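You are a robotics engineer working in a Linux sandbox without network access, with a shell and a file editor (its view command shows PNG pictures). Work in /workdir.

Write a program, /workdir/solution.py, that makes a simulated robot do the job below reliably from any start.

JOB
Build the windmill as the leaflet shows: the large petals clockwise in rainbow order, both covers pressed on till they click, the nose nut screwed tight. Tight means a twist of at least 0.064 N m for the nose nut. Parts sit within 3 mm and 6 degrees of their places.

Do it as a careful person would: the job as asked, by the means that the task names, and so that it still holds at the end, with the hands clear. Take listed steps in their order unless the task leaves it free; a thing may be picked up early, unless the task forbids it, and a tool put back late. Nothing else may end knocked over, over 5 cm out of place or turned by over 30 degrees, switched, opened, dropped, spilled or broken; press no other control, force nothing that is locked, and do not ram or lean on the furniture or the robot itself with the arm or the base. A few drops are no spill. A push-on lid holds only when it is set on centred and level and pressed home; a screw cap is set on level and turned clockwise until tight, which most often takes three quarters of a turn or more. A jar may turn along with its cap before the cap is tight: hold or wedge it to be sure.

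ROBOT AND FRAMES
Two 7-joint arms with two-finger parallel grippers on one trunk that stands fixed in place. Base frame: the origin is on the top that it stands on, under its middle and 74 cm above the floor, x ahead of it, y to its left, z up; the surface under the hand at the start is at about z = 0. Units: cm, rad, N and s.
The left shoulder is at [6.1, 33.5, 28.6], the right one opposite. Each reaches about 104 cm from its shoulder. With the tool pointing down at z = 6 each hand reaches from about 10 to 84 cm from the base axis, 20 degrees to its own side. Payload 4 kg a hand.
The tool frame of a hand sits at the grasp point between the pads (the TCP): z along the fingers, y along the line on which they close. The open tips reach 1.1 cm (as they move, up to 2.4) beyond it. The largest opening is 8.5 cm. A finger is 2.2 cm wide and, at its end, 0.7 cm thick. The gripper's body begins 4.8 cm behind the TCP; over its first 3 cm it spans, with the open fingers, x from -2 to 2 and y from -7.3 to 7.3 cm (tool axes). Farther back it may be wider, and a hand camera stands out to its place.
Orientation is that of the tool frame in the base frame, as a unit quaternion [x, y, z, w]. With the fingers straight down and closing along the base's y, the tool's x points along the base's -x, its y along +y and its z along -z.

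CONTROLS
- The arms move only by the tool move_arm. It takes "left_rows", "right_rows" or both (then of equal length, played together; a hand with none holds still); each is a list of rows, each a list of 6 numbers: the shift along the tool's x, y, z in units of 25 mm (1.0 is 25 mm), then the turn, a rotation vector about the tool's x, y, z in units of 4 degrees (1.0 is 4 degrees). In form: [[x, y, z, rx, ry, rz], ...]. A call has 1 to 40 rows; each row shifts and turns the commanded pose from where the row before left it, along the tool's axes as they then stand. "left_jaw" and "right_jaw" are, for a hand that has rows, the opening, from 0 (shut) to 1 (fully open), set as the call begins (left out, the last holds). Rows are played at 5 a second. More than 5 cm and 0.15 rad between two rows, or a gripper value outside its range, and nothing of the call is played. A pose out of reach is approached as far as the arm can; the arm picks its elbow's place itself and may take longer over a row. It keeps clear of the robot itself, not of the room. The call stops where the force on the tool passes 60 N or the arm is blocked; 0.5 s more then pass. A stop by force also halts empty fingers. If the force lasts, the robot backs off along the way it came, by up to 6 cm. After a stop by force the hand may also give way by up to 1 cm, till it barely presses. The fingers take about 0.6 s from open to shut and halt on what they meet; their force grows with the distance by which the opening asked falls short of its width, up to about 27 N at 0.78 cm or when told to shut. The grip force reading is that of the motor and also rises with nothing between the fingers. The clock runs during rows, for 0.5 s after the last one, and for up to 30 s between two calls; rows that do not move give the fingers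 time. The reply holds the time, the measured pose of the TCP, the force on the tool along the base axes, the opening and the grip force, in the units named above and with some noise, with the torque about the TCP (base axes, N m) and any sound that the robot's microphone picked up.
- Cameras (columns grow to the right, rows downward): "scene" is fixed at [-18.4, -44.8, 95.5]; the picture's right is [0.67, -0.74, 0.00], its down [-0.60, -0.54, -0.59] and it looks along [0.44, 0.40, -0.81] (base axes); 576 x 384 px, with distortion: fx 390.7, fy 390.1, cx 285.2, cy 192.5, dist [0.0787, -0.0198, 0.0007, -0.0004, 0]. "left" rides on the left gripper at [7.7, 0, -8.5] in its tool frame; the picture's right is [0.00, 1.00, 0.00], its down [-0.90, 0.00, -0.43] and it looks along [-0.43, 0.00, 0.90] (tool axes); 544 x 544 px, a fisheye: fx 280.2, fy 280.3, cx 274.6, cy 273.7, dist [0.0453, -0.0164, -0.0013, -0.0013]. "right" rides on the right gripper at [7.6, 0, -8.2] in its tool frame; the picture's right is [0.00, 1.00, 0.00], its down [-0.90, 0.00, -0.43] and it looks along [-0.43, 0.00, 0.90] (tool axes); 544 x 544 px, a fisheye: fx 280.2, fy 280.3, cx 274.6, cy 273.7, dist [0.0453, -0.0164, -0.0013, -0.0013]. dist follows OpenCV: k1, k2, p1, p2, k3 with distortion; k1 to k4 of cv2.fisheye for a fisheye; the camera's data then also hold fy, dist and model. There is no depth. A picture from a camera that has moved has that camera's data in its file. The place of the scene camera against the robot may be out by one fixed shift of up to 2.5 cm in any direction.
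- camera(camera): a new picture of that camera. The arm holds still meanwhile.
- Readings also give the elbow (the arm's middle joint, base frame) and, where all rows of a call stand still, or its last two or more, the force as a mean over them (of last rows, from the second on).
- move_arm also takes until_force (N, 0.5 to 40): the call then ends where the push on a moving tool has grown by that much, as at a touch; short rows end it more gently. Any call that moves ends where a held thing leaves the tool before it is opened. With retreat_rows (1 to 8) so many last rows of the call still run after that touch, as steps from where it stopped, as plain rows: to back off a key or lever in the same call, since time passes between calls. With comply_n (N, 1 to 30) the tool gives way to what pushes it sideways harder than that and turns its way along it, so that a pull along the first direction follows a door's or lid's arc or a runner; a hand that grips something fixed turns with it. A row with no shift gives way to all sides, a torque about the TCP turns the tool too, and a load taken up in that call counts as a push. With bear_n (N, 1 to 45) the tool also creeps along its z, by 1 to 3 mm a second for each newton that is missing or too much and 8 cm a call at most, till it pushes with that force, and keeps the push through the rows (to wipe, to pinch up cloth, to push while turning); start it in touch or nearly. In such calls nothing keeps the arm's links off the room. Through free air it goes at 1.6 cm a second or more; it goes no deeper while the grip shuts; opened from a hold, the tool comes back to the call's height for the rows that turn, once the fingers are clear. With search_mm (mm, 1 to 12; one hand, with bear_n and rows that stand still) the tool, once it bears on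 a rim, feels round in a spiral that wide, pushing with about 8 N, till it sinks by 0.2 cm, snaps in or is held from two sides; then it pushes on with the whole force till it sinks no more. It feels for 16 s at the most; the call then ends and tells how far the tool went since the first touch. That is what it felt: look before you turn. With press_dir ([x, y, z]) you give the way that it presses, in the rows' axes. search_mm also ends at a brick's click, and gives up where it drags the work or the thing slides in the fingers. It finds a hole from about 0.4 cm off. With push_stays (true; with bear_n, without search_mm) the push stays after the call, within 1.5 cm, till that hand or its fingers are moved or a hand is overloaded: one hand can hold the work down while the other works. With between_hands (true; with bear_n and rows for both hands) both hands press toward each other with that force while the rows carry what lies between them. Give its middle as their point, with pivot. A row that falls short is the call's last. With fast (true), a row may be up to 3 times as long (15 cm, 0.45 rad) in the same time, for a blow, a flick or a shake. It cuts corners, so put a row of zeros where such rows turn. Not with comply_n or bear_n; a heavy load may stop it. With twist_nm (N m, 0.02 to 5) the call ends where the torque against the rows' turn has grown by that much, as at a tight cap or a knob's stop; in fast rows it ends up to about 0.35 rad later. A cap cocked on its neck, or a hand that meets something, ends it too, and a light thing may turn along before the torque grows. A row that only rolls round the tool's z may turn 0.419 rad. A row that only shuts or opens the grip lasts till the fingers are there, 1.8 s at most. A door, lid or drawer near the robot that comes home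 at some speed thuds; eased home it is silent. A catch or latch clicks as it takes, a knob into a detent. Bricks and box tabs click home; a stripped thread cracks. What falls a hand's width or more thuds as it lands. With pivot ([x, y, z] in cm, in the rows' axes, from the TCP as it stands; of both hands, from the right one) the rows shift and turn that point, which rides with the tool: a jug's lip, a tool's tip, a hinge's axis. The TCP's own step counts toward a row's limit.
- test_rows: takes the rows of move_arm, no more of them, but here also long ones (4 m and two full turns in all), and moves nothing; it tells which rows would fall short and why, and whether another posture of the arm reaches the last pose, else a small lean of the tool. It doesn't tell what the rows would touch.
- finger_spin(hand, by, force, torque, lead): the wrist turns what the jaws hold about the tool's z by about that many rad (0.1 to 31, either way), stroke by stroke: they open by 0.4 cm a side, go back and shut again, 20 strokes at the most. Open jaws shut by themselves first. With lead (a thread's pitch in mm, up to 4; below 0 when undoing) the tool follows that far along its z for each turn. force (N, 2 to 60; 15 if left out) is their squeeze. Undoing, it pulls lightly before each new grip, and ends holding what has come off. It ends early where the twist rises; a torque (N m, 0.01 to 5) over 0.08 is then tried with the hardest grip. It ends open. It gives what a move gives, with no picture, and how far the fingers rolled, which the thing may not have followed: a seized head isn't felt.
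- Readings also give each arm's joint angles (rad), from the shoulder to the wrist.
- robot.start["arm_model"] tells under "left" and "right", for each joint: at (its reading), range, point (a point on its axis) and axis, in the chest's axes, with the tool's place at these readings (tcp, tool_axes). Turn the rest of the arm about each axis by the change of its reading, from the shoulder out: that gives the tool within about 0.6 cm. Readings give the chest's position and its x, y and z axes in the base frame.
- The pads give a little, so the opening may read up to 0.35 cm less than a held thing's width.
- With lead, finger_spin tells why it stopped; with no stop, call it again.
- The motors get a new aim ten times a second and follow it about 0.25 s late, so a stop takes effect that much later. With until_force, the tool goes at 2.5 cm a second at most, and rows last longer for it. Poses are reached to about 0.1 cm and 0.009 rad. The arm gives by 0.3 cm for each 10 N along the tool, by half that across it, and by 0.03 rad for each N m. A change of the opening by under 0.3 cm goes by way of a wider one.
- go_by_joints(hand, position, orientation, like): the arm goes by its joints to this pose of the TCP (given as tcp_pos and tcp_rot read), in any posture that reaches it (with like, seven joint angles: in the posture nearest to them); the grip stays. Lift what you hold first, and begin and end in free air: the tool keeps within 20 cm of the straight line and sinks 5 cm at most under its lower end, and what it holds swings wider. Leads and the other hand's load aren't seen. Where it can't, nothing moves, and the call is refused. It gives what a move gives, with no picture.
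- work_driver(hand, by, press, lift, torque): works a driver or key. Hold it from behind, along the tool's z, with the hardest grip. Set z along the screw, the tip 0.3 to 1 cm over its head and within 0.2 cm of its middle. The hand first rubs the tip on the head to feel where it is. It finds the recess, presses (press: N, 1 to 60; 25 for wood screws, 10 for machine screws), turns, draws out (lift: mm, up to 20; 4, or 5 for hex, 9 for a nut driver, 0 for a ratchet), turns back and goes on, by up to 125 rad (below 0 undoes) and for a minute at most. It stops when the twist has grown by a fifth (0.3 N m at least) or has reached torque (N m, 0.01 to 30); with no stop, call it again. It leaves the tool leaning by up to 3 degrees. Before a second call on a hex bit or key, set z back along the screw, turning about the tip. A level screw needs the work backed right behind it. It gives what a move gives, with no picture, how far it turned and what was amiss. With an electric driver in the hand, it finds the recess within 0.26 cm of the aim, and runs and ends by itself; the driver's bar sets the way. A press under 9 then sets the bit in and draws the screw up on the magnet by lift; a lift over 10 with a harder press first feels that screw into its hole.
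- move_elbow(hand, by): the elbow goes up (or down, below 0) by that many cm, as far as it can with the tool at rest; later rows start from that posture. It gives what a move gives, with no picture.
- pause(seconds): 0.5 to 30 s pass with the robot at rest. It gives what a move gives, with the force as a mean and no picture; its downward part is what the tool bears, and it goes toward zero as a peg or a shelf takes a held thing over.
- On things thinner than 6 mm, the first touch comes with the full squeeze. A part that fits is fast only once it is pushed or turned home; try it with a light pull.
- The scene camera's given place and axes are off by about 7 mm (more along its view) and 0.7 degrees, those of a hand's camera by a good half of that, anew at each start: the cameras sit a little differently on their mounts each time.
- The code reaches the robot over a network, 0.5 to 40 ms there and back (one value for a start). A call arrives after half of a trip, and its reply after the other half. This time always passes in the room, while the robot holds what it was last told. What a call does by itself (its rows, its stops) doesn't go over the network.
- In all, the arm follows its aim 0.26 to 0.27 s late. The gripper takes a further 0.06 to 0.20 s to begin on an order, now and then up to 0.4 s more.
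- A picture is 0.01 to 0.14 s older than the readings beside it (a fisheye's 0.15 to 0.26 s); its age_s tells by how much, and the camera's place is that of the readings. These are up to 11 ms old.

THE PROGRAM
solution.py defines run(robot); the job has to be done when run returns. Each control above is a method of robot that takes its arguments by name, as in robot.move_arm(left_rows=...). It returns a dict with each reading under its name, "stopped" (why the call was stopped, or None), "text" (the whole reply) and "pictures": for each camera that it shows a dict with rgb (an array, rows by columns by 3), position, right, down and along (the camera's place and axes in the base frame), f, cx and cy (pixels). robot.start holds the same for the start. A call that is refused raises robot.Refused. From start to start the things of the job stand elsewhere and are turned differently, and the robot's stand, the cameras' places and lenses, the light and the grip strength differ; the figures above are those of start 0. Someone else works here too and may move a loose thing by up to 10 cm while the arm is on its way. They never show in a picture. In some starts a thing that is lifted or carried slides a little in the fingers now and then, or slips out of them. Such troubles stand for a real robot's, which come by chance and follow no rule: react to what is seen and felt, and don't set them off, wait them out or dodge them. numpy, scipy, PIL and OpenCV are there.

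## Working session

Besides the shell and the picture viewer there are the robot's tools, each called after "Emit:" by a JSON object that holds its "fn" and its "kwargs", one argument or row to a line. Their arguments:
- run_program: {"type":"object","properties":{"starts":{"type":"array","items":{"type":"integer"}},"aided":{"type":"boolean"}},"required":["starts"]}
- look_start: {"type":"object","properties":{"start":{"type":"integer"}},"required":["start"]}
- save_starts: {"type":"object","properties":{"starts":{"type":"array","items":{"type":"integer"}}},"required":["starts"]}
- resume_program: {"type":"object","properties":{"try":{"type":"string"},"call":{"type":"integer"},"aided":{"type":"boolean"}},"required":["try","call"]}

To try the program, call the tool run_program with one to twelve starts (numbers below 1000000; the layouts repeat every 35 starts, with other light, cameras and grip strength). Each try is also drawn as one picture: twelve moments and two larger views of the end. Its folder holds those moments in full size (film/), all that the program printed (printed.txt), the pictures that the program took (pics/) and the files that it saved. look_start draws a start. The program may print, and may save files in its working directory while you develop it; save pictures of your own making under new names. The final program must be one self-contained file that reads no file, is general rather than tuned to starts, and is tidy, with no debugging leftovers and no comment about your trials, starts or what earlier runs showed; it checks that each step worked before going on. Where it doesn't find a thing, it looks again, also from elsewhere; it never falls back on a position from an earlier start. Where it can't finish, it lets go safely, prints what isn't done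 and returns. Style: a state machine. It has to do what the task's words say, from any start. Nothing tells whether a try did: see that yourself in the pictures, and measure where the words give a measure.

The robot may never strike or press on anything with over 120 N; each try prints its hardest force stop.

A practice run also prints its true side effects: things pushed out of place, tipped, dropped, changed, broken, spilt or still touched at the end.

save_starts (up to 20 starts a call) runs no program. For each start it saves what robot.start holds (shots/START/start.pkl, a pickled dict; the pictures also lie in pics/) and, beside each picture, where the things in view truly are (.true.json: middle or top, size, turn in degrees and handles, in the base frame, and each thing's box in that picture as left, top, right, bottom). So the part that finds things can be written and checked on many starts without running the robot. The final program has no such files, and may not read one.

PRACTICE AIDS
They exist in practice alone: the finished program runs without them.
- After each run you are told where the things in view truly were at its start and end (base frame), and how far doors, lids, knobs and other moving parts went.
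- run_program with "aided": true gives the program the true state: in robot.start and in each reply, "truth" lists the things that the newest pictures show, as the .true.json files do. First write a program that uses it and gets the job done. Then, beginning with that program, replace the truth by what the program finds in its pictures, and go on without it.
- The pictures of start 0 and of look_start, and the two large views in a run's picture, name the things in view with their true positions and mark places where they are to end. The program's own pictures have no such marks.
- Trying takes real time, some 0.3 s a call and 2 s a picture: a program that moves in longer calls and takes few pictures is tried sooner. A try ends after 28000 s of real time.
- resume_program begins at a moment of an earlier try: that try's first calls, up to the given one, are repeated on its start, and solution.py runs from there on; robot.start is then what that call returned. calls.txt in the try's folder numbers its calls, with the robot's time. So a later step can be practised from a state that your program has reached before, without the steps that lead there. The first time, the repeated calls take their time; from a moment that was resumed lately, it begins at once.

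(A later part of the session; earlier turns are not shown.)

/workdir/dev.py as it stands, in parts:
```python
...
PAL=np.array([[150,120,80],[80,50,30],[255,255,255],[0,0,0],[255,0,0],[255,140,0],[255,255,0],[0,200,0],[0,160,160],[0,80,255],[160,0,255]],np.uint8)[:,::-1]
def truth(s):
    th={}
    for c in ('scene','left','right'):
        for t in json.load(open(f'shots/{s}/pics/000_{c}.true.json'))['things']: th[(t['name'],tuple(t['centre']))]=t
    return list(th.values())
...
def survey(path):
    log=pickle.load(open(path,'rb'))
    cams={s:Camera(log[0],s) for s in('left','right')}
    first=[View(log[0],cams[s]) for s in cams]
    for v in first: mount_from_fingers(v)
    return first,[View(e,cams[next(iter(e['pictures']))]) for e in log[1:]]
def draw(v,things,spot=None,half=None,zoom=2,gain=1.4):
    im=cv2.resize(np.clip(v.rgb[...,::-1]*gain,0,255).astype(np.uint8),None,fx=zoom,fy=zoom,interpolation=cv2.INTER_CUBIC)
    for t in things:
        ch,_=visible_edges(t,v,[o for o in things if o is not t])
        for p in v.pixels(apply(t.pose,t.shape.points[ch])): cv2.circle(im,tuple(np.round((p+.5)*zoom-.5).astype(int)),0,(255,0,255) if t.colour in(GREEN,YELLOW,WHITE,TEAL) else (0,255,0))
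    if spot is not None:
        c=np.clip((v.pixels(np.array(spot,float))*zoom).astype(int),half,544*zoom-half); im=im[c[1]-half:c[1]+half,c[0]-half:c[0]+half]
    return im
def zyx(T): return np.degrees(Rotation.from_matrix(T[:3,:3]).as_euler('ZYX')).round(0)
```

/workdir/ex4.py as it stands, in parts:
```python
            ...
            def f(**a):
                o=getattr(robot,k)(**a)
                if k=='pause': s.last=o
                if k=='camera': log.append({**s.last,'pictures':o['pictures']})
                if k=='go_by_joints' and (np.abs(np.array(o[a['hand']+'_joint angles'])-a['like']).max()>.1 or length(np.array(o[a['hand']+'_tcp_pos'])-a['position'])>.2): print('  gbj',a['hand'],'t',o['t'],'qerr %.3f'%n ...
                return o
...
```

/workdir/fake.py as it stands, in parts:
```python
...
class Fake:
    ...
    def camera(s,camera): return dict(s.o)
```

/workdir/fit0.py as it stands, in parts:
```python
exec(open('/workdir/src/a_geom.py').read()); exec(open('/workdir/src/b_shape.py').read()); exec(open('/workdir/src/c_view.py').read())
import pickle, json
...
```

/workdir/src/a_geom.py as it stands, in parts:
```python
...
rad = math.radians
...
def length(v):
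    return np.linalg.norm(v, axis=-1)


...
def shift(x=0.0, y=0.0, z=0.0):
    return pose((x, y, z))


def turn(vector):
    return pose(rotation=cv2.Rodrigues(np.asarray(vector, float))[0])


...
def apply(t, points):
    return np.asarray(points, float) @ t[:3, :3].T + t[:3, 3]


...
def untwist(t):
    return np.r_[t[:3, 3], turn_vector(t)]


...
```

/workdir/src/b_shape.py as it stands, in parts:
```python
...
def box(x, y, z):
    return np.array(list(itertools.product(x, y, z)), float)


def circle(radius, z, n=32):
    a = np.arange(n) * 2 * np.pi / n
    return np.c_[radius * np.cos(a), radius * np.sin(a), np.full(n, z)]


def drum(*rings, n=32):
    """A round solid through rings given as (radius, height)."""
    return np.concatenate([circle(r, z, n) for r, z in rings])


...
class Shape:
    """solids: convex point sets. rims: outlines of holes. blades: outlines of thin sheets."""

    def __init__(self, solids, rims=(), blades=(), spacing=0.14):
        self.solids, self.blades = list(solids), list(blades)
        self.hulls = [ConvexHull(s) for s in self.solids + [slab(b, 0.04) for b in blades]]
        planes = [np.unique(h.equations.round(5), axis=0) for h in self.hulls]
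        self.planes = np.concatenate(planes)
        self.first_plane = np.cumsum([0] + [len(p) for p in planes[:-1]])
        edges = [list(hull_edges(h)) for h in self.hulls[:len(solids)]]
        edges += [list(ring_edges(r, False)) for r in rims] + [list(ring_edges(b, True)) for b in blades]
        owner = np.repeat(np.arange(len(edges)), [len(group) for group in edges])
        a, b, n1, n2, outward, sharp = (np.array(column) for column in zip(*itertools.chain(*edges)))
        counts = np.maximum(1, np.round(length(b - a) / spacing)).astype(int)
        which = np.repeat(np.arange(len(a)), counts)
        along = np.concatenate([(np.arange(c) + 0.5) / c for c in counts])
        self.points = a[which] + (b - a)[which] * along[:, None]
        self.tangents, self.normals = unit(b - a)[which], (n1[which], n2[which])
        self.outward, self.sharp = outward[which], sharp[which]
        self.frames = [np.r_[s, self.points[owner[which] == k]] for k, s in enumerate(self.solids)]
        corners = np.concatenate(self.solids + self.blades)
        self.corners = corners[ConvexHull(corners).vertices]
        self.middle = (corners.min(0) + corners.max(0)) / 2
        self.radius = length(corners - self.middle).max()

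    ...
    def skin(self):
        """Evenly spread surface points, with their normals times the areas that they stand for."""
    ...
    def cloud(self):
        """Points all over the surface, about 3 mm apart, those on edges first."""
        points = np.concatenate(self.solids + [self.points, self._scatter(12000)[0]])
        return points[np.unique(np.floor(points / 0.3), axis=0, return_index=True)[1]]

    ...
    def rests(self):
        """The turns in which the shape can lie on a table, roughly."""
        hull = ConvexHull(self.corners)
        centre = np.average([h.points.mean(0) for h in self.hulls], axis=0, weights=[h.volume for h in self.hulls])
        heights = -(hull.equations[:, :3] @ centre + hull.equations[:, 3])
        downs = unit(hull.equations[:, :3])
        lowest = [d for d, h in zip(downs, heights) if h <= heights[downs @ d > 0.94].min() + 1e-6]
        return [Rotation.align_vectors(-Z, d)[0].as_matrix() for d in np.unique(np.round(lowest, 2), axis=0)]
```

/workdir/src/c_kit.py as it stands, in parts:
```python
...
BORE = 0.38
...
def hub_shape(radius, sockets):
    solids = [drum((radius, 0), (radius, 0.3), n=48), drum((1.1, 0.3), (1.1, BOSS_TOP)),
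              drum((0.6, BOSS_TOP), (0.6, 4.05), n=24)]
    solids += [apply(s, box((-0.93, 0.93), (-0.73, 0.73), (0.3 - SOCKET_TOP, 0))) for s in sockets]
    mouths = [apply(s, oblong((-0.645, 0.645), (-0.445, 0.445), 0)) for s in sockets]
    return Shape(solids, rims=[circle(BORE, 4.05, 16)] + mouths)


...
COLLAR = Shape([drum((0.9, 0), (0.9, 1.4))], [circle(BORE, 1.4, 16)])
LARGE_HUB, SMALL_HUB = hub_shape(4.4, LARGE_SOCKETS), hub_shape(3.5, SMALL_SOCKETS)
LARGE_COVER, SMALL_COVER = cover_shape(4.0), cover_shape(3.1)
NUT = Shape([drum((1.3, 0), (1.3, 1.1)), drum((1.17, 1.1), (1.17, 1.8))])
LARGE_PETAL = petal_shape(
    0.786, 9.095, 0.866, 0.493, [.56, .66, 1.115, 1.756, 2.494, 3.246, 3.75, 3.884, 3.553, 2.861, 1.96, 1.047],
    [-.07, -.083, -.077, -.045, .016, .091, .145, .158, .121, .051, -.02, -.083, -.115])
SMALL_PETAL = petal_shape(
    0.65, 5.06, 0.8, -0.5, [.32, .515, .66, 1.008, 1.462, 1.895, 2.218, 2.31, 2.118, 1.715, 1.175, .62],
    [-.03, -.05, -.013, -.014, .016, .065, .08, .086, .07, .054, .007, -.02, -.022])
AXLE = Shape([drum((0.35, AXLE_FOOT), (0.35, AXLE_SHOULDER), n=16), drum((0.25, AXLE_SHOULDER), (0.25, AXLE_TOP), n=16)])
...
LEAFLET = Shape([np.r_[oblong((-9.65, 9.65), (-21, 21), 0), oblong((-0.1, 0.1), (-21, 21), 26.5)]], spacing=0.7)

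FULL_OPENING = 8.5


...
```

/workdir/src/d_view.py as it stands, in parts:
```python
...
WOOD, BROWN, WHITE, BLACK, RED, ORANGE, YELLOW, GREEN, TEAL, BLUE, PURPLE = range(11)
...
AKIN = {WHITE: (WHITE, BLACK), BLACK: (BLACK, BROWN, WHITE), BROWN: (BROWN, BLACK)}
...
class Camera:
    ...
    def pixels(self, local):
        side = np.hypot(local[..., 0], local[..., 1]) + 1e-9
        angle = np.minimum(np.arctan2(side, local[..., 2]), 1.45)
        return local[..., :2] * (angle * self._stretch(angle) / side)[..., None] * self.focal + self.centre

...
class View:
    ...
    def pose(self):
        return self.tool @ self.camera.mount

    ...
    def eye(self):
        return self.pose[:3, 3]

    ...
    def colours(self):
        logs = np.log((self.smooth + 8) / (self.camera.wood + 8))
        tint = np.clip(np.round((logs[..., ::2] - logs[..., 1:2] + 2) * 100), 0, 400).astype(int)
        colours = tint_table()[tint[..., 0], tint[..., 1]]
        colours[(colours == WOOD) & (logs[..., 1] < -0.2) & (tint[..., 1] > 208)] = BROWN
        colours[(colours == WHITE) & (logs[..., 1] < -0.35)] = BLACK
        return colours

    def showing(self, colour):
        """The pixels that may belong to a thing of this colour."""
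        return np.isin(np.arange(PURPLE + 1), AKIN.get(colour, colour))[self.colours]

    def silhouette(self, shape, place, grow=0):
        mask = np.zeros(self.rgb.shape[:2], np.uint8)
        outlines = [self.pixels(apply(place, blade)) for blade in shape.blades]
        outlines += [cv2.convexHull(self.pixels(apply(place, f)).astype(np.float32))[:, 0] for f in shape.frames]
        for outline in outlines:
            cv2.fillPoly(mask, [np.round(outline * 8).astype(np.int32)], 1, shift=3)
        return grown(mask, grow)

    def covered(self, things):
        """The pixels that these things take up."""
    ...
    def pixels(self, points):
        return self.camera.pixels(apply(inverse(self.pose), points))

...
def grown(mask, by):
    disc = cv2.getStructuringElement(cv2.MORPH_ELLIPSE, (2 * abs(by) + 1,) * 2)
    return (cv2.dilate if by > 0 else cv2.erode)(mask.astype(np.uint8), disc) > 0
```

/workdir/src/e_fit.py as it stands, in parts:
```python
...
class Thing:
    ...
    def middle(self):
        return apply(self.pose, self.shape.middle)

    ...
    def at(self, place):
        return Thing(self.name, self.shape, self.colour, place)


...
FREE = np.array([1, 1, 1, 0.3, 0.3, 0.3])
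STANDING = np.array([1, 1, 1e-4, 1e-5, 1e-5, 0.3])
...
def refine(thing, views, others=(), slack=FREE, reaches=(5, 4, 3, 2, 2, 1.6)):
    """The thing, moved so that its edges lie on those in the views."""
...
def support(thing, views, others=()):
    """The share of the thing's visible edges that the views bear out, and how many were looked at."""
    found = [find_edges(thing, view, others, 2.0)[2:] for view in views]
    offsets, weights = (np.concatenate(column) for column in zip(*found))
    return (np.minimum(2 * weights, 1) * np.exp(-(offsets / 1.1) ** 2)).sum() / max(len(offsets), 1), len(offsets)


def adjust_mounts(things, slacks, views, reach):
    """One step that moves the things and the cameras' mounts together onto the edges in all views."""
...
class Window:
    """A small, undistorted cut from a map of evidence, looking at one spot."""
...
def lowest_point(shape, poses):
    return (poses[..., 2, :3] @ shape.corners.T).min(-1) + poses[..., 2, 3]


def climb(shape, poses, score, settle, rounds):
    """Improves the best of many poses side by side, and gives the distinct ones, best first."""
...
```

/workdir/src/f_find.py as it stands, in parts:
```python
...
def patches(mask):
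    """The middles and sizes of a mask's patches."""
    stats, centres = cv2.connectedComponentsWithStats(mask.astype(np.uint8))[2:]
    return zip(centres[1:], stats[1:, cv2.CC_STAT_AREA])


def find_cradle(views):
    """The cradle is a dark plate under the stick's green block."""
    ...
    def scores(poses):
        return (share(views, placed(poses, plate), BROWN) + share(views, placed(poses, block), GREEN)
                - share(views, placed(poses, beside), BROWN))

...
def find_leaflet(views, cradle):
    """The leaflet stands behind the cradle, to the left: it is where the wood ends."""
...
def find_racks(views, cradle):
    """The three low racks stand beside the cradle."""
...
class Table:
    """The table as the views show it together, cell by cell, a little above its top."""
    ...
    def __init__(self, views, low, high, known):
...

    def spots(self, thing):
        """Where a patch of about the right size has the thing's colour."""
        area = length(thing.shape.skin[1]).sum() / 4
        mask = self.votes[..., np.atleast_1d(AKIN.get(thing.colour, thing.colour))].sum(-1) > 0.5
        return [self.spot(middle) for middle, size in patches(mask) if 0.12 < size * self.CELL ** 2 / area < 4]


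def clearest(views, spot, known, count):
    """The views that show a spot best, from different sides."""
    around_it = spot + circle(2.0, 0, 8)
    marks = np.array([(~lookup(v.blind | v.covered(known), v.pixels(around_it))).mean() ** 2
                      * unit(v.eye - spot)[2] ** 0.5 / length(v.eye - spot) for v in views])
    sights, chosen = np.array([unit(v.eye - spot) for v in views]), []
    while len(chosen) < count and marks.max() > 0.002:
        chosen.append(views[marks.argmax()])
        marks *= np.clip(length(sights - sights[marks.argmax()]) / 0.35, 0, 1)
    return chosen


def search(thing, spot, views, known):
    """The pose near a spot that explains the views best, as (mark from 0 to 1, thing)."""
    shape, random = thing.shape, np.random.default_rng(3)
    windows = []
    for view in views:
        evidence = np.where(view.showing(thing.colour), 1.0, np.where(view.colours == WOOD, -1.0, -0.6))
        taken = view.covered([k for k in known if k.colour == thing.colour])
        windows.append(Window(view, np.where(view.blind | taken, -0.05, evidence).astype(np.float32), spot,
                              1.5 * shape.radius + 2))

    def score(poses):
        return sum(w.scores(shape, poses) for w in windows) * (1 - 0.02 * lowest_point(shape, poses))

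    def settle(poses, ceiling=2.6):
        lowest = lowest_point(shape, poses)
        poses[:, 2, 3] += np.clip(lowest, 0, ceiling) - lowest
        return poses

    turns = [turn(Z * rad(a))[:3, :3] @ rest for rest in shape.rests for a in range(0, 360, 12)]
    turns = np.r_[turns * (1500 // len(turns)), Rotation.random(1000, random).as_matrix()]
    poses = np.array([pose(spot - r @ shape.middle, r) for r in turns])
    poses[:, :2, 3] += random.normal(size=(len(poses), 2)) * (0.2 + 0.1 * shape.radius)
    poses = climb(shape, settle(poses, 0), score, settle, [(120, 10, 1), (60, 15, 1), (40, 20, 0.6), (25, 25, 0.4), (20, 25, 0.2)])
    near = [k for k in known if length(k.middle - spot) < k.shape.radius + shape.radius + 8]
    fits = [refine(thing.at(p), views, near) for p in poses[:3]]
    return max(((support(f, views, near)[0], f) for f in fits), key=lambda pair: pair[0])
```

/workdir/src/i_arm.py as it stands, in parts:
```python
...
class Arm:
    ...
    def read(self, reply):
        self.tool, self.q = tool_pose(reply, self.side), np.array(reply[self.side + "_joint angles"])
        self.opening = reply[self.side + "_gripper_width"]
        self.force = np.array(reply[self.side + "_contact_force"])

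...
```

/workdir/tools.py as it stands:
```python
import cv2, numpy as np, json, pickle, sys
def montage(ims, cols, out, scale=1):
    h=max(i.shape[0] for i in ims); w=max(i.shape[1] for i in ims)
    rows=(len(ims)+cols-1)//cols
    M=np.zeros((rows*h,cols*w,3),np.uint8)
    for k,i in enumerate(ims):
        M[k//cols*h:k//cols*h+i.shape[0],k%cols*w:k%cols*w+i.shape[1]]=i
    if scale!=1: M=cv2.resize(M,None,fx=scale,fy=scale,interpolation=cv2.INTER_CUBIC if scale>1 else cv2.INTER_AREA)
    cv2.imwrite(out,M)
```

View /workdir/tmp/tab0.png

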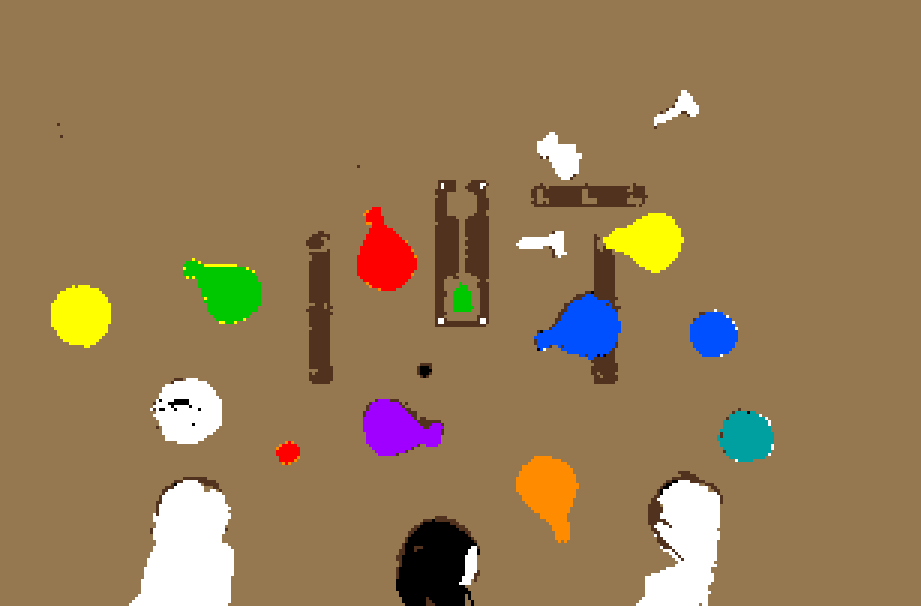

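```bash
cd /workdir && python3 - <<'E'
p='src/f_find.py'; s=open(p).read()
a=s.index("    def spots(self, thing):"); b=s.index("def clearest(")
s=s[:a]+'''    def spots(self, thing, known):
        """Where a patch of about the right size has the thing's colour and belongs to nothing known."""
        taken = np.zeros(self.votes.shape[:2], bool)
        for other in known:
            if other.colour in (*AKIN.get(thing.colour, ()), thing.colour, None):
                cells = np.round((other.cloud[:, :2] - self.low) / self.CELL).astype(int)
                cells = cells[((cells >= 0) & (cells < taken.shape[::-1])).all(1)]
                taken[cells[:, 1], cells[:, 0]] = True
        votes = self.votes[..., thing.colour] + (thing.colour == WHITE) * self.votes[..., BLACK]
        area = length(thing.shape.skin[1]).sum() / 4
        return [self.spot(middle) for middle, size in patches((votes > 0.4) & ~grown(taken, 1))
                if 0.12 < size * self.CELL ** 2 / area < 4]


'''+s[b:]
a=s.index("def search(")
s=s[:a]+'''def neighbours(spot, things, reach):
    return [t for t in things if length(t.middle - spot) < t.shape.radius + reach]


def likeness(thing, views, others):
    """From 0 to 1, how well the views bear the thing out, by its edges and by its colour."""
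    own = whole = 0
    for view in views:
        shown = view.silhouette(thing.shape, thing.pose, -1) & ~view.blind
        matching = view.showing(thing.colour) if thing.colour != BLACK else view.colours == BLACK
        own += (shown & matching).sum()
        whole += (shown & (matching | ~view.covered(others))).sum()
    edges, count = support(thing, views, others)
    return edges * own / max(whole, 1) * min(count / 25, 1)


def search(thing, spot, views, known, upright):
    """The pose near a spot that explains the views best, as (likeness, thing)."""
    shape, random = thing.shape, np.random.default_rng(3)
    windows = []
    for view in views:
        evidence = np.where(view.showing(thing.colour), 1.0, np.where(view.colours == WOOD, -1.0, -0.6))
        taken = view.covered([k for k in known if k.colour == thing.colour])
        windows.append(Window(view, np.where(view.blind | taken, -0.05, evidence).astype(np.float32), spot,
                              1.5 * shape.radius + 2))

    def score(poses):
        return sum(w.scores(shape, poses) for w in windows) * (1 - 0.02 * lowest_point(shape, poses))

    def settle(poses, ceiling=2.6):
        if upright:
            return np.array([shift(*p[:2, 3]) for p in poses])
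        lowest = lowest_point(shape, poses)
        poses[:, 2, 3] += np.clip(lowest, 0, ceiling) - lowest
        return poses

    turns = np.array([turn(Z * rad(a))[:3, :3] @ rest for rest in shape.rests for a in range(0, 360, 12)])
    turns = turns[:1].repeat(200, 0) if upright else np.r_[turns.repeat(6, 0), Rotation.random(1200, random).as_matrix()]
    poses = np.array([pose(spot - r @ shape.middle, r) for r in turns])
    poses[:, :2, 3] += random.normal(size=(len(poses), 2)) * (0.2 + 0.1 * shape.radius)
    rounds = [(120, 10, 1), (60, 15, 1), (40, 20, 0.6), (25, 25, 0.4), (20, 25, 0.2)]
    poses = climb(shape, settle(poses, 0), score, settle, rounds[3:] if upright else rounds)
    near = neighbours(spot, known, shape.radius + 8)
    poses = [poses[0] @ turn(Z * a) for a in shape.phases] if upright else poses[:3]
    fits = [refine(thing.at(p), views, near, STANDING if upright else FREE) for p in poses]
    return max(((likeness(f, views, near), f) for f in fits), key=lambda pair: pair[0])


SURE, LIKELY = 0.6, 0.42


def find(thing, table, views, known):
    """The thing as it lies on the table, or None."""
    best = (LIKELY, None)
    for upright in (False,) if thing.shape.blades else (True, False):
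        for spot in table.spots(thing, known):
            chosen = clearest(views, spot, [k for k in known if k.shape is LEAFLET], 3)
            if len(chosen) > 1:
                mark, fit = search(thing, spot, chosen, known, upright)
                best = max(best, (mark - 0.1 * (best[1] is not None and not upright and not thing.shape.blades), fit), key=lambda pair: pair[0])
        if best[0] > SURE:
            break
    return best
'''
open(p,'w').write(s)
p='src/b_shape.py'; s=open(p).read()
s=s.replace('''    def __init__(self, solids, rims=(), blades=(), spacing=0.14):
        self.solids, self.blades = list(solids), list(blades)
''','''    def __init__(self, solids, rims=(), blades=(), spacing=0.14, sectors=None):
        self.solids, self.blades = list(solids), list(blades)
        self.phases = np.arange(0, 2 * np.pi / sectors - 1e-6, rad(10)) if sectors else [0.0]
''')
s=s.replace('''        """The turns in which the shape can lie on a table, roughly."""
''','''        """The turns in which the shape is likely to lie on a table, roughly."""
        if not self.blades:
            return [np.eye(3), turn(X * np.pi / 2)[:3, :3], turn(X * np.pi)[:3, :3]]
''')
open(p,'w').write(s)
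p='src/c_kit.py'; s=open(p).read()
s=s.replace("rims=[circle(BORE, 4.05, 16)] + mouths)","rims=[circle(BORE, 4.05, 16)] + mouths, sectors=len(sockets))")
s=s.replace('''
FULL_OPENING''','''MAST = Shape([drum((5.1, 0), (5.1, 5.5), n=16), box((-12, 7), (-3.4, 3.4), (5.5, 9.5)),
              apply(shift(-2), drum((2.2, 9.5), (2.2, 30), n=12))], spacing=1)
PLINTH = Shape([drum((4.8, 0), (4.8, 24), n=16)], spacing=1)

FULL_OPENING''',1)
open(p,'w').write(s)
E
cat > tmp/t4.py <<'E'
exec(open('dev.py').read())
KIT=[Thing(n+' petal',LARGE_PETAL,c) for n,c in zip('red orange yellow green blue purple'.split(),(RED,ORANGE,YELLOW,GREEN,BLUE,PURPLE))]+[Thing('large cover',LARGE_COVER,YELLOW),Thing('small hub',SMALL_HUB,TEAL),Thing('small cover',SMALL_COVER,BLUE),Thing('nut',NUT,RED),Thing('large hub',LARGE_HUB,WHITE)]+[Thing('small petal',SMALL_PETAL,WHITE)]*3+[Thing('collar',COLLAR,BLACK)]
for s in map(int,sys.argv[1:]):
    t0=time.time()
    first,views=survey(f'runs/008_start{s}/log.pkl'); views=first+views
    c=refine(find_cradle(first),views,slack=STANDING); lf=find_leaflet(views,c); racks=find_racks(views,c)
    ax=Thing('axle',AXLE,None,c.pose)
    fix=[c,ax,lf]+racks
    for reach in (5,4,3,2): adjust_mounts(fix,[STANDING]*6,views,reach)
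    print(s,[untwist(v.camera.mount) for v in first],c.pose[:3,3],ax.pose[:3,3],time.time()-t0)
    A=c.pose[:3,3]
    known=fix+[Thing('mast',MAST,None,np.eye(4))]+[Thing('plinth',PLINTH,None,shift(6,y)) for y in(33,-33)]
    table=Table(views,A-[40,61,0],A+[41,62,0],[lf]+known[-3:])
    tr=truth(s); parts=[]
    for k in KIT:
        t1=time.time(); m,f=find(k,table,views,known+parts)
        if f is None: print('  NOT FOUND',k.name); continue
        parts.append(f)
        t=min(tr,key=lambda t:length(np.array(t['centre'])-f.middle))
        print('  %-12s'%k.name,'mark %.2f'%m,f.middle.round(1),zyx(f.pose),'low %.2f'%lowest_point(f.shape,f.pose),'|',t['name'],(np.array(t['centre'])-f.middle).round(1),t['yaw'],t['tilt'],'%.1fs'%(time.time()-t1))
    t1=time.time()
    for reach in (2.5,2,1.6): adjust_mounts(fix+parts,[STANDING]*6+[FREE if p.shape.blades else STANDING for p in parts],views[2:],reach)
    print([untwist(v.camera.mount) for v in first],c.pose[:3,3],ax.pose[:3,3],time.time()-t1)
E
python3 tmp/t4.py 0 1 3 16 2>&1 | sed 's/np.float64//g;s/array//g'
```

```text
0 [([ 8.3  ,  0.132, -8.799, -0.354, -0.35 ,  1.543]), ([ 7.946, -0.598, -9.466, -0.354, -0.346,  1.537])] [34.023 -3.024 -0.   ] [34.003 -3.025 -0.   ] 4.669544219970703
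  red petal    mark 0.88 [41.2  7.5  1.1] [-170.   12.  -37.] low -0.00 | large petal [0.  0.  0.1] -170.0 39 0.8s
  orange petal mark 0.91 [  8.4 -14.9   1.2] [ 14.  12. -37.] low 0.03 | large petal [0. 0. 0.] 14.0 38 0.4s
  yellow petal mark 0.93 [ 41.9 -26.7   2.9] [-91.   3.  -0.] low 0.78 | large petal [-0.   0.1  0. ] -90.0 3 0.8s
  green petal  mark 0.81 [36.2 29.2  1. ] [-125.   13.  -36.] low -0.11 | large petal [-0.  -0.1  0.2] -125.0 38 0.4s
  blue petal   mark 0.86 [ 30.4 -18.1   2.3] [-75.  -1. -28.] low 0.10 | large petal [-0.   0.1 -0. ] -74.0 27 0.9s
  purple petal mark 0.83 [17.5  5.1  1.1] [ 79.  12. -37.] low -0.04 | large petal [ 0.  -0.   0.1] 80.0 38 0.4s
  large cover  mark 0.87 [32.5 48.   0.7] [-1. -0. -0.] low -0.00 | large hub cover [0.1 0.1 0.1] 79.0 0 0.3s
  small hub    mark 0.64 [ 16.2 -41.3   2. ] [-1. -0.  0.] low -0.00 | small hub [-0.1  0.1 -0. ] -1.0 0 1.9s
  small cover  mark 0.86 [ 29.9 -36.8   0.7] [ 2. -0.  0.] low -0.00 | small hub cover [0.  0.1 0.1] -118.0 0 0.2s
  nut          mark 0.67 [14.3 20.   0.9] [3. 0. 0.] low -0.00 | nose nut [0.  0.1 0. ] 147.0 0 0.2s
  large hub    mark 0.70 [19.6 33.6  2. ] [22.  0.  0.] low -0.00 | large hub [ 0.1  0.  -0. ] 82.0 0 5.6s
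  small petal  mark 0.89 [ 41.6 -13.5   1.4] [107. -13.  80.] low 0.03 | small petal [ 0.  0. -0.] 106.0 81 2.0s
  small petal  mark 0.87 [ 53.9 -16.3   1.5] [-123.  -13.   81.] low 0.05 | small petal [-0.  -0.  -0.1] -124.0 81 1.4s
  small petal  mark 0.86 [ 54.  -16.3   1.4] [-123.  -13.   81.] low 0.02 | small petal [-0.1 -0.  -0. ] -124.0 81 1.3s
  NOT FOUND collar
[([ 8.3  ,  0.14 , -8.806, -0.354, -0.351,  1.544]), ([ 7.931, -0.602, -9.465, -0.353, -0.346,  1.536])] [34.021 -3.028 -0.   ] [34.001 -3.026 -0.   ] 2.345926523208618
1 [([ 7.508, -0.052, -8.509, -0.344, -0.35 ,  1.537]), ([ 7.858,  0.165, -7.943, -0.352, -0.352,  1.54 ])] [34.02 -8.01 -0.  ] [34.004 -8.014 -0.   ] 3.6379377841949463
  red petal    mark 0.84 [44.8  2.9  1.1] [  9.  12. -37.] low -0.02 | large petal [-0.  -0.1  0.1] 9.0 38 1.0s
  orange petal mark 0.91 [ 25.7 -40.7   1.2] [160.  12. -37.] low 0.05 | large petal [-0. -0.  0.] 161.0 39 0.4s
  yellow petal mark 0.90 [  9.9 -12.1   1.1] [110.  12. -37.] low 0.01 | large petal [ 0.  -0.1  0.1] 110.0 38 0.9s
  green petal  mark 0.90 [45.6 28.9  1.1] [-172.   11.  -36.] low -0.06 | large petal [-0.  -0.   0.1] -171.0 39 0.5s
  blue petal   mark 0.91 [ 29.8 -18.9   1.2] [ 17.  12. -37.] low 0.02 | large petal [-0. -0.  0.] 18.0 38 1.1s
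  purple petal mark 0.89 [12.5 12.7  1.1] [-80.  12. -37.] low -0.05 | large petal [-0.  -0.   0.1] -80.0 38 0.5s
  large cover  mark 0.87 [38.6 45.9  0.7] [-0.  0. -0.] low -0.00 | large hub cover [0.  0.1 0.1] -54.0 0 0.2s
  small hub    mark 0.68 [ 32.4 -55.6   2. ] [73. -0. -0.] low -0.00 | small hub [-0.  0. -0.] -167.0 0 1.9s
  small cover  mark 0.77 [ 57.2 -43.1   0.7] [-2.  0.  0.] low -0.00 | small hub cover [0.1 0.  0.1] 119.0 0 0.2s
  nut          mark 0.70 [ 47.  -33.9   0.9] [-2. -0. -0.] low -0.00 | nose nut [0. 0. 0.] -33.0 0 0.1s
  large hub    mark 0.74 [24.6 36.9  2. ] [37.  0.  0.] low 0.00 | large hub [ 0.  0. -0.] -83.0 0 5.6s
  small petal  mark 0.81 [ 49.1 -19.2   2.1] [-87.  -5.  29.] low 0.07 | small petal [-0.   0.1 -0.1] -87.0 28 1.8s
  small petal  mark 0.77 [25.5 -5.5  1.4] [-73. -13.  81.] low 0.01 | small petal [ 0. -0. -0.] -74.0 81 1.6s
  small petal  mark 0.53 [ 60.5 -27.4   1.5] [ 52. -14.  80.] low 0.09 | small petal [ 0.1  0.  -0.1] 51.0 81 1.1s
  NOT FOUND collar
[([ 7.512, -0.04 , -8.514, -0.344, -0.351,  1.537]), ([ 7.853,  0.171, -7.939, -0.352, -0.352,  1.54 ])] [34.024 -8.015 -0.   ] [34.008 -8.016 -0.   ] 2.0481302738189697
3 [([ 7.71 , -0.313, -8.17 , -0.348, -0.347,  1.547]), ([ 7.883,  0.387, -9.095, -0.358, -0.345,  1.546])] [29.001 21.979 -0.   ] [28.991 21.998 -0.   ] 3.428277015686035
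  red petal    mark 0.90 [17.1 47.2  1.2] [144.  12. -37.] low 0.04 | large petal [-0.   0.1  0. ] 145.0 39 0.8s
  orange petal mark 0.90 [ 4.1 13.6  1.2] [-57.  12. -37.] low 0.02 | large petal [ 0.  -0.1  0. ] -57.0 39 0.4s
  yellow petal mark 0.93 [19.1 22.5  1.1] [-166.   12.  -37.] low -0.01 | large petal [-0.   0.   0.1] -166.0 39 0.8s
  green petal  mark 0.90 [39.1 46.7  1.2] [124.  12. -37.] low 0.04 | large petal [-0.  0.  0.] 125.0 38 0.2s
  blue petal   mark 0.83 [27.6 -1.2  1.6] [12. 10. -6.] low 0.02 | large petal [-0.  -0.1  0. ] 12.0 12 0.8s
  purple petal mark 0.88 [28.9 33.4  1.2] [ -9.  12. -37.] low 0.02 | large petal [-0.  0.  0.] -8.0 39 0.5s
  large cover  mark 0.87 [31.6 63.4  0.7] [-0. -0. -0.] low -0.00 | large hub cover [-0.   0.1  0.1] -144.0 0 0.2s
  small hub    mark 0.64 [ 29.7 -23.9   2. ] [74.  0.  0.] low -0.00 | small hub [-0. -0. -0.] -46.0 0 2.0s
  small cover  mark 0.72 [  8.6 -15.7   0.7] [-1. -0.  0.] low -0.00 | small hub cover [ 0.  -0.   0.1] -152.0 0 0.2s
  nut          mark 0.64 [33.2 15.4  0.9] [ 3. -0.  0.] low 0.00 | nose nut [-0.  0. -0.] 17.0 0 0.2s
  large hub    mark 0.73 [14.9 66.9  2. ] [54.  0.  0.] low -0.00 | large hub [ 0.  0. -0.] -6.0 0 5.8s
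  small petal  mark 0.83 [38.   8.8  1.4] [179. -14.  81.] low 0.01 | small petal [ 0.1 -0.  -0. ] 179.0 81 2.6s
  small petal  mark 0.67 [ 1.4 31.9  3.5] [151. -45.  50.] low 0.34 | large petal [  2.7 -18.4  -2.3] -57.0 39 2.2s
  small petal  mark 0.61 [ 49.6 -12.9   1.5] [  8. -13.  80.] low 0.08 | small petal [-0.  -0.  -0.1] 7.0 81 2.0s
  collar       mark 0.46 [28.  50.   0.7] [-3. -0.  0.] low -0.00 | axle collar [ 0. -0.  0.] -120.0 0 0.4s
[([ 7.71 , -0.325, -8.157, -0.349, -0.347,  1.546]), ([ 7.901,  0.371, -9.085, -0.359, -0.345,  1.545])] [28.991 21.99  -0.   ] [28.988 22.004 -0.   ] 2.22892427444458
16 [([ 7.639,  0.198, -7.597, -0.353, -0.341,  1.547]), ([ 7.505,  0.31 , -8.821, -0.348, -0.35 ,  1.539])] [34.012 16.988  0.   ] [34.001 16.994  0.   ] 3.003213405609131
  red petal    mark 0.91 [33.6 40.6  2.8] [89.  3. -1.] low 0.70 | large petal [-0.   0.   0.1] 90.0 3 0.7s
  orange petal mark 0.81 [ 55.  -18.1   1.2] [ 28.  12. -37.] low 0.04 | large petal [-0. -0.  0.] 28.0 39 0.4s
  yellow petal mark 0.91 [22.1 12.7  1.1] [-148.   12.  -37.] low -0.01 | large petal [-0.  -0.   0.1] -147.0 39 0.7s
  green petal  mark 0.81 [45.4 47.4  1. ] [-17.  12. -38.] low -0.12 | large petal [-0.  -0.   0.2] -17.0 39 0.3s
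  blue petal   mark 0.82 [31.7  0.8  1.5] [-172.   12.   -9.] low 0.02 | large petal [0.  0.1 0. ] -172.0 14 0.7s
  purple petal mark 0.89 [45.4 64.5  1.1] [107.  11. -38.] low -0.08 | large petal [ 0.  -0.   0.1] 107.0 39 0.3s
  large cover  mark 0.81 [30.7 27.7  0.7] [ 0.  0. -0.] low -0.00 | large hub cover [-0.  -0.   0.1] -77.0 0 0.2s
  small hub    mark 0.56 [ 8.5 13.   2. ] [103.  -0.  -0.] low -0.00 | small hub [-0. -0. -0.] -136.0 0 2.4s
  small cover  mark 0.76 [ 37.  -38.5   0.7] [-0. -0.  0.] low -0.00 | small hub cover [ 0.  -0.   0.1] 178.0 0 0.3s
  nut          mark 0.61 [ 14.7 -10.4   0.9] [2. 0. 0.] low -0.00 | nose nut [-0.  -0.1  0. ] 103.0 0 0.2s
  large hub    mark 0.73 [17.8 58.   2. ] [48.  0.  0.] low -0.00 | large hub [ 0.1 -0.  -0. ] -132.0 0 5.5s
  small petal  mark 0.91 [ 23.7 -10.1   1.4] [153. -14.  80.] low 0.03 | small petal [-0.  0. -0.] 152.0 81 1.8s
  small petal  mark 0.80 [52.2 12.1  1.5] [147. -13.  81.] low 0.07 | small petal [ 0.  -0.  -0.1] 147.0 81 1.5s
  small petal  mark 0.67 [66.7  7.3  1.6] [ 51. -15.  80.] low 0.15 | small petal [-0.   0.1 -0.2] 51.0 81 1.2s
  collar       mark 0.45 [37.4  9.4  0.7] [ 2. -0.  0.] low -0.00 | axle collar [-0.  0.  0.] 9.0 0 0.8s
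[([ 7.633,  0.202, -7.611, -0.354, -0.34 ,  1.548]), ([ 7.488,  0.306, -8.83 , -0.348, -0.35 ,  1.538])] [34.005 17.003  0.   ] [33.991 16.999  0.   ] 2.628148078918457
```

```bash
cd /workdir && cat > tmp/t5.py <<'E'
exec(open('dev.py').read())
ims=[]
for s in (0,1,3,16):
    first,views=survey(f'runs/008_start{s}/log.pkl'); views=first+views
    c=refine(find_cradle(first),views,slack=STANDING); racks=find_racks(views,c)
    fix=[c,Thing('axle',AXLE,None,c.pose)]+racks
    for reach in (5,4,3,2): adjust_mounts(fix,[STANDING]*5,views,reach)
    sp=np.array([t for t in truth(s) if 'collar' in t['name']][0]['centre'])
    vs=clearest(views,sp,[],3); k=refine(Thing('c',COLLAR,BLACK,shift(*sp[:2])),vs,slack=STANDING)
    print(s,support(k,vs),likeness(k,vs,[]))
    for v in vs:
        c=v.pixels(sp).astype(int)
        ims.append(draw(v,[k],sp,120,zoom=7,gain=2)); ims.append(cv2.resize(PAL[v.colours[c[1]-17:c[1]+17,c[0]-17:c[0]+17]],(240,240),interpolation=0))
montage(ims,6,'tmp/m.png')
E
python3 tmp/t5.py
```

```text
0 (np.float64(0.727817754841954), 230) 0.4313270010782921
1 (np.float64(0.7507183719097322), 236) 0.33584769269645914
3 (np.float64(0.8656403172640629), 231) 0.45924496831693445
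16 (np.float64(0.8123942129840415), 229) 0.44166783973498597
```

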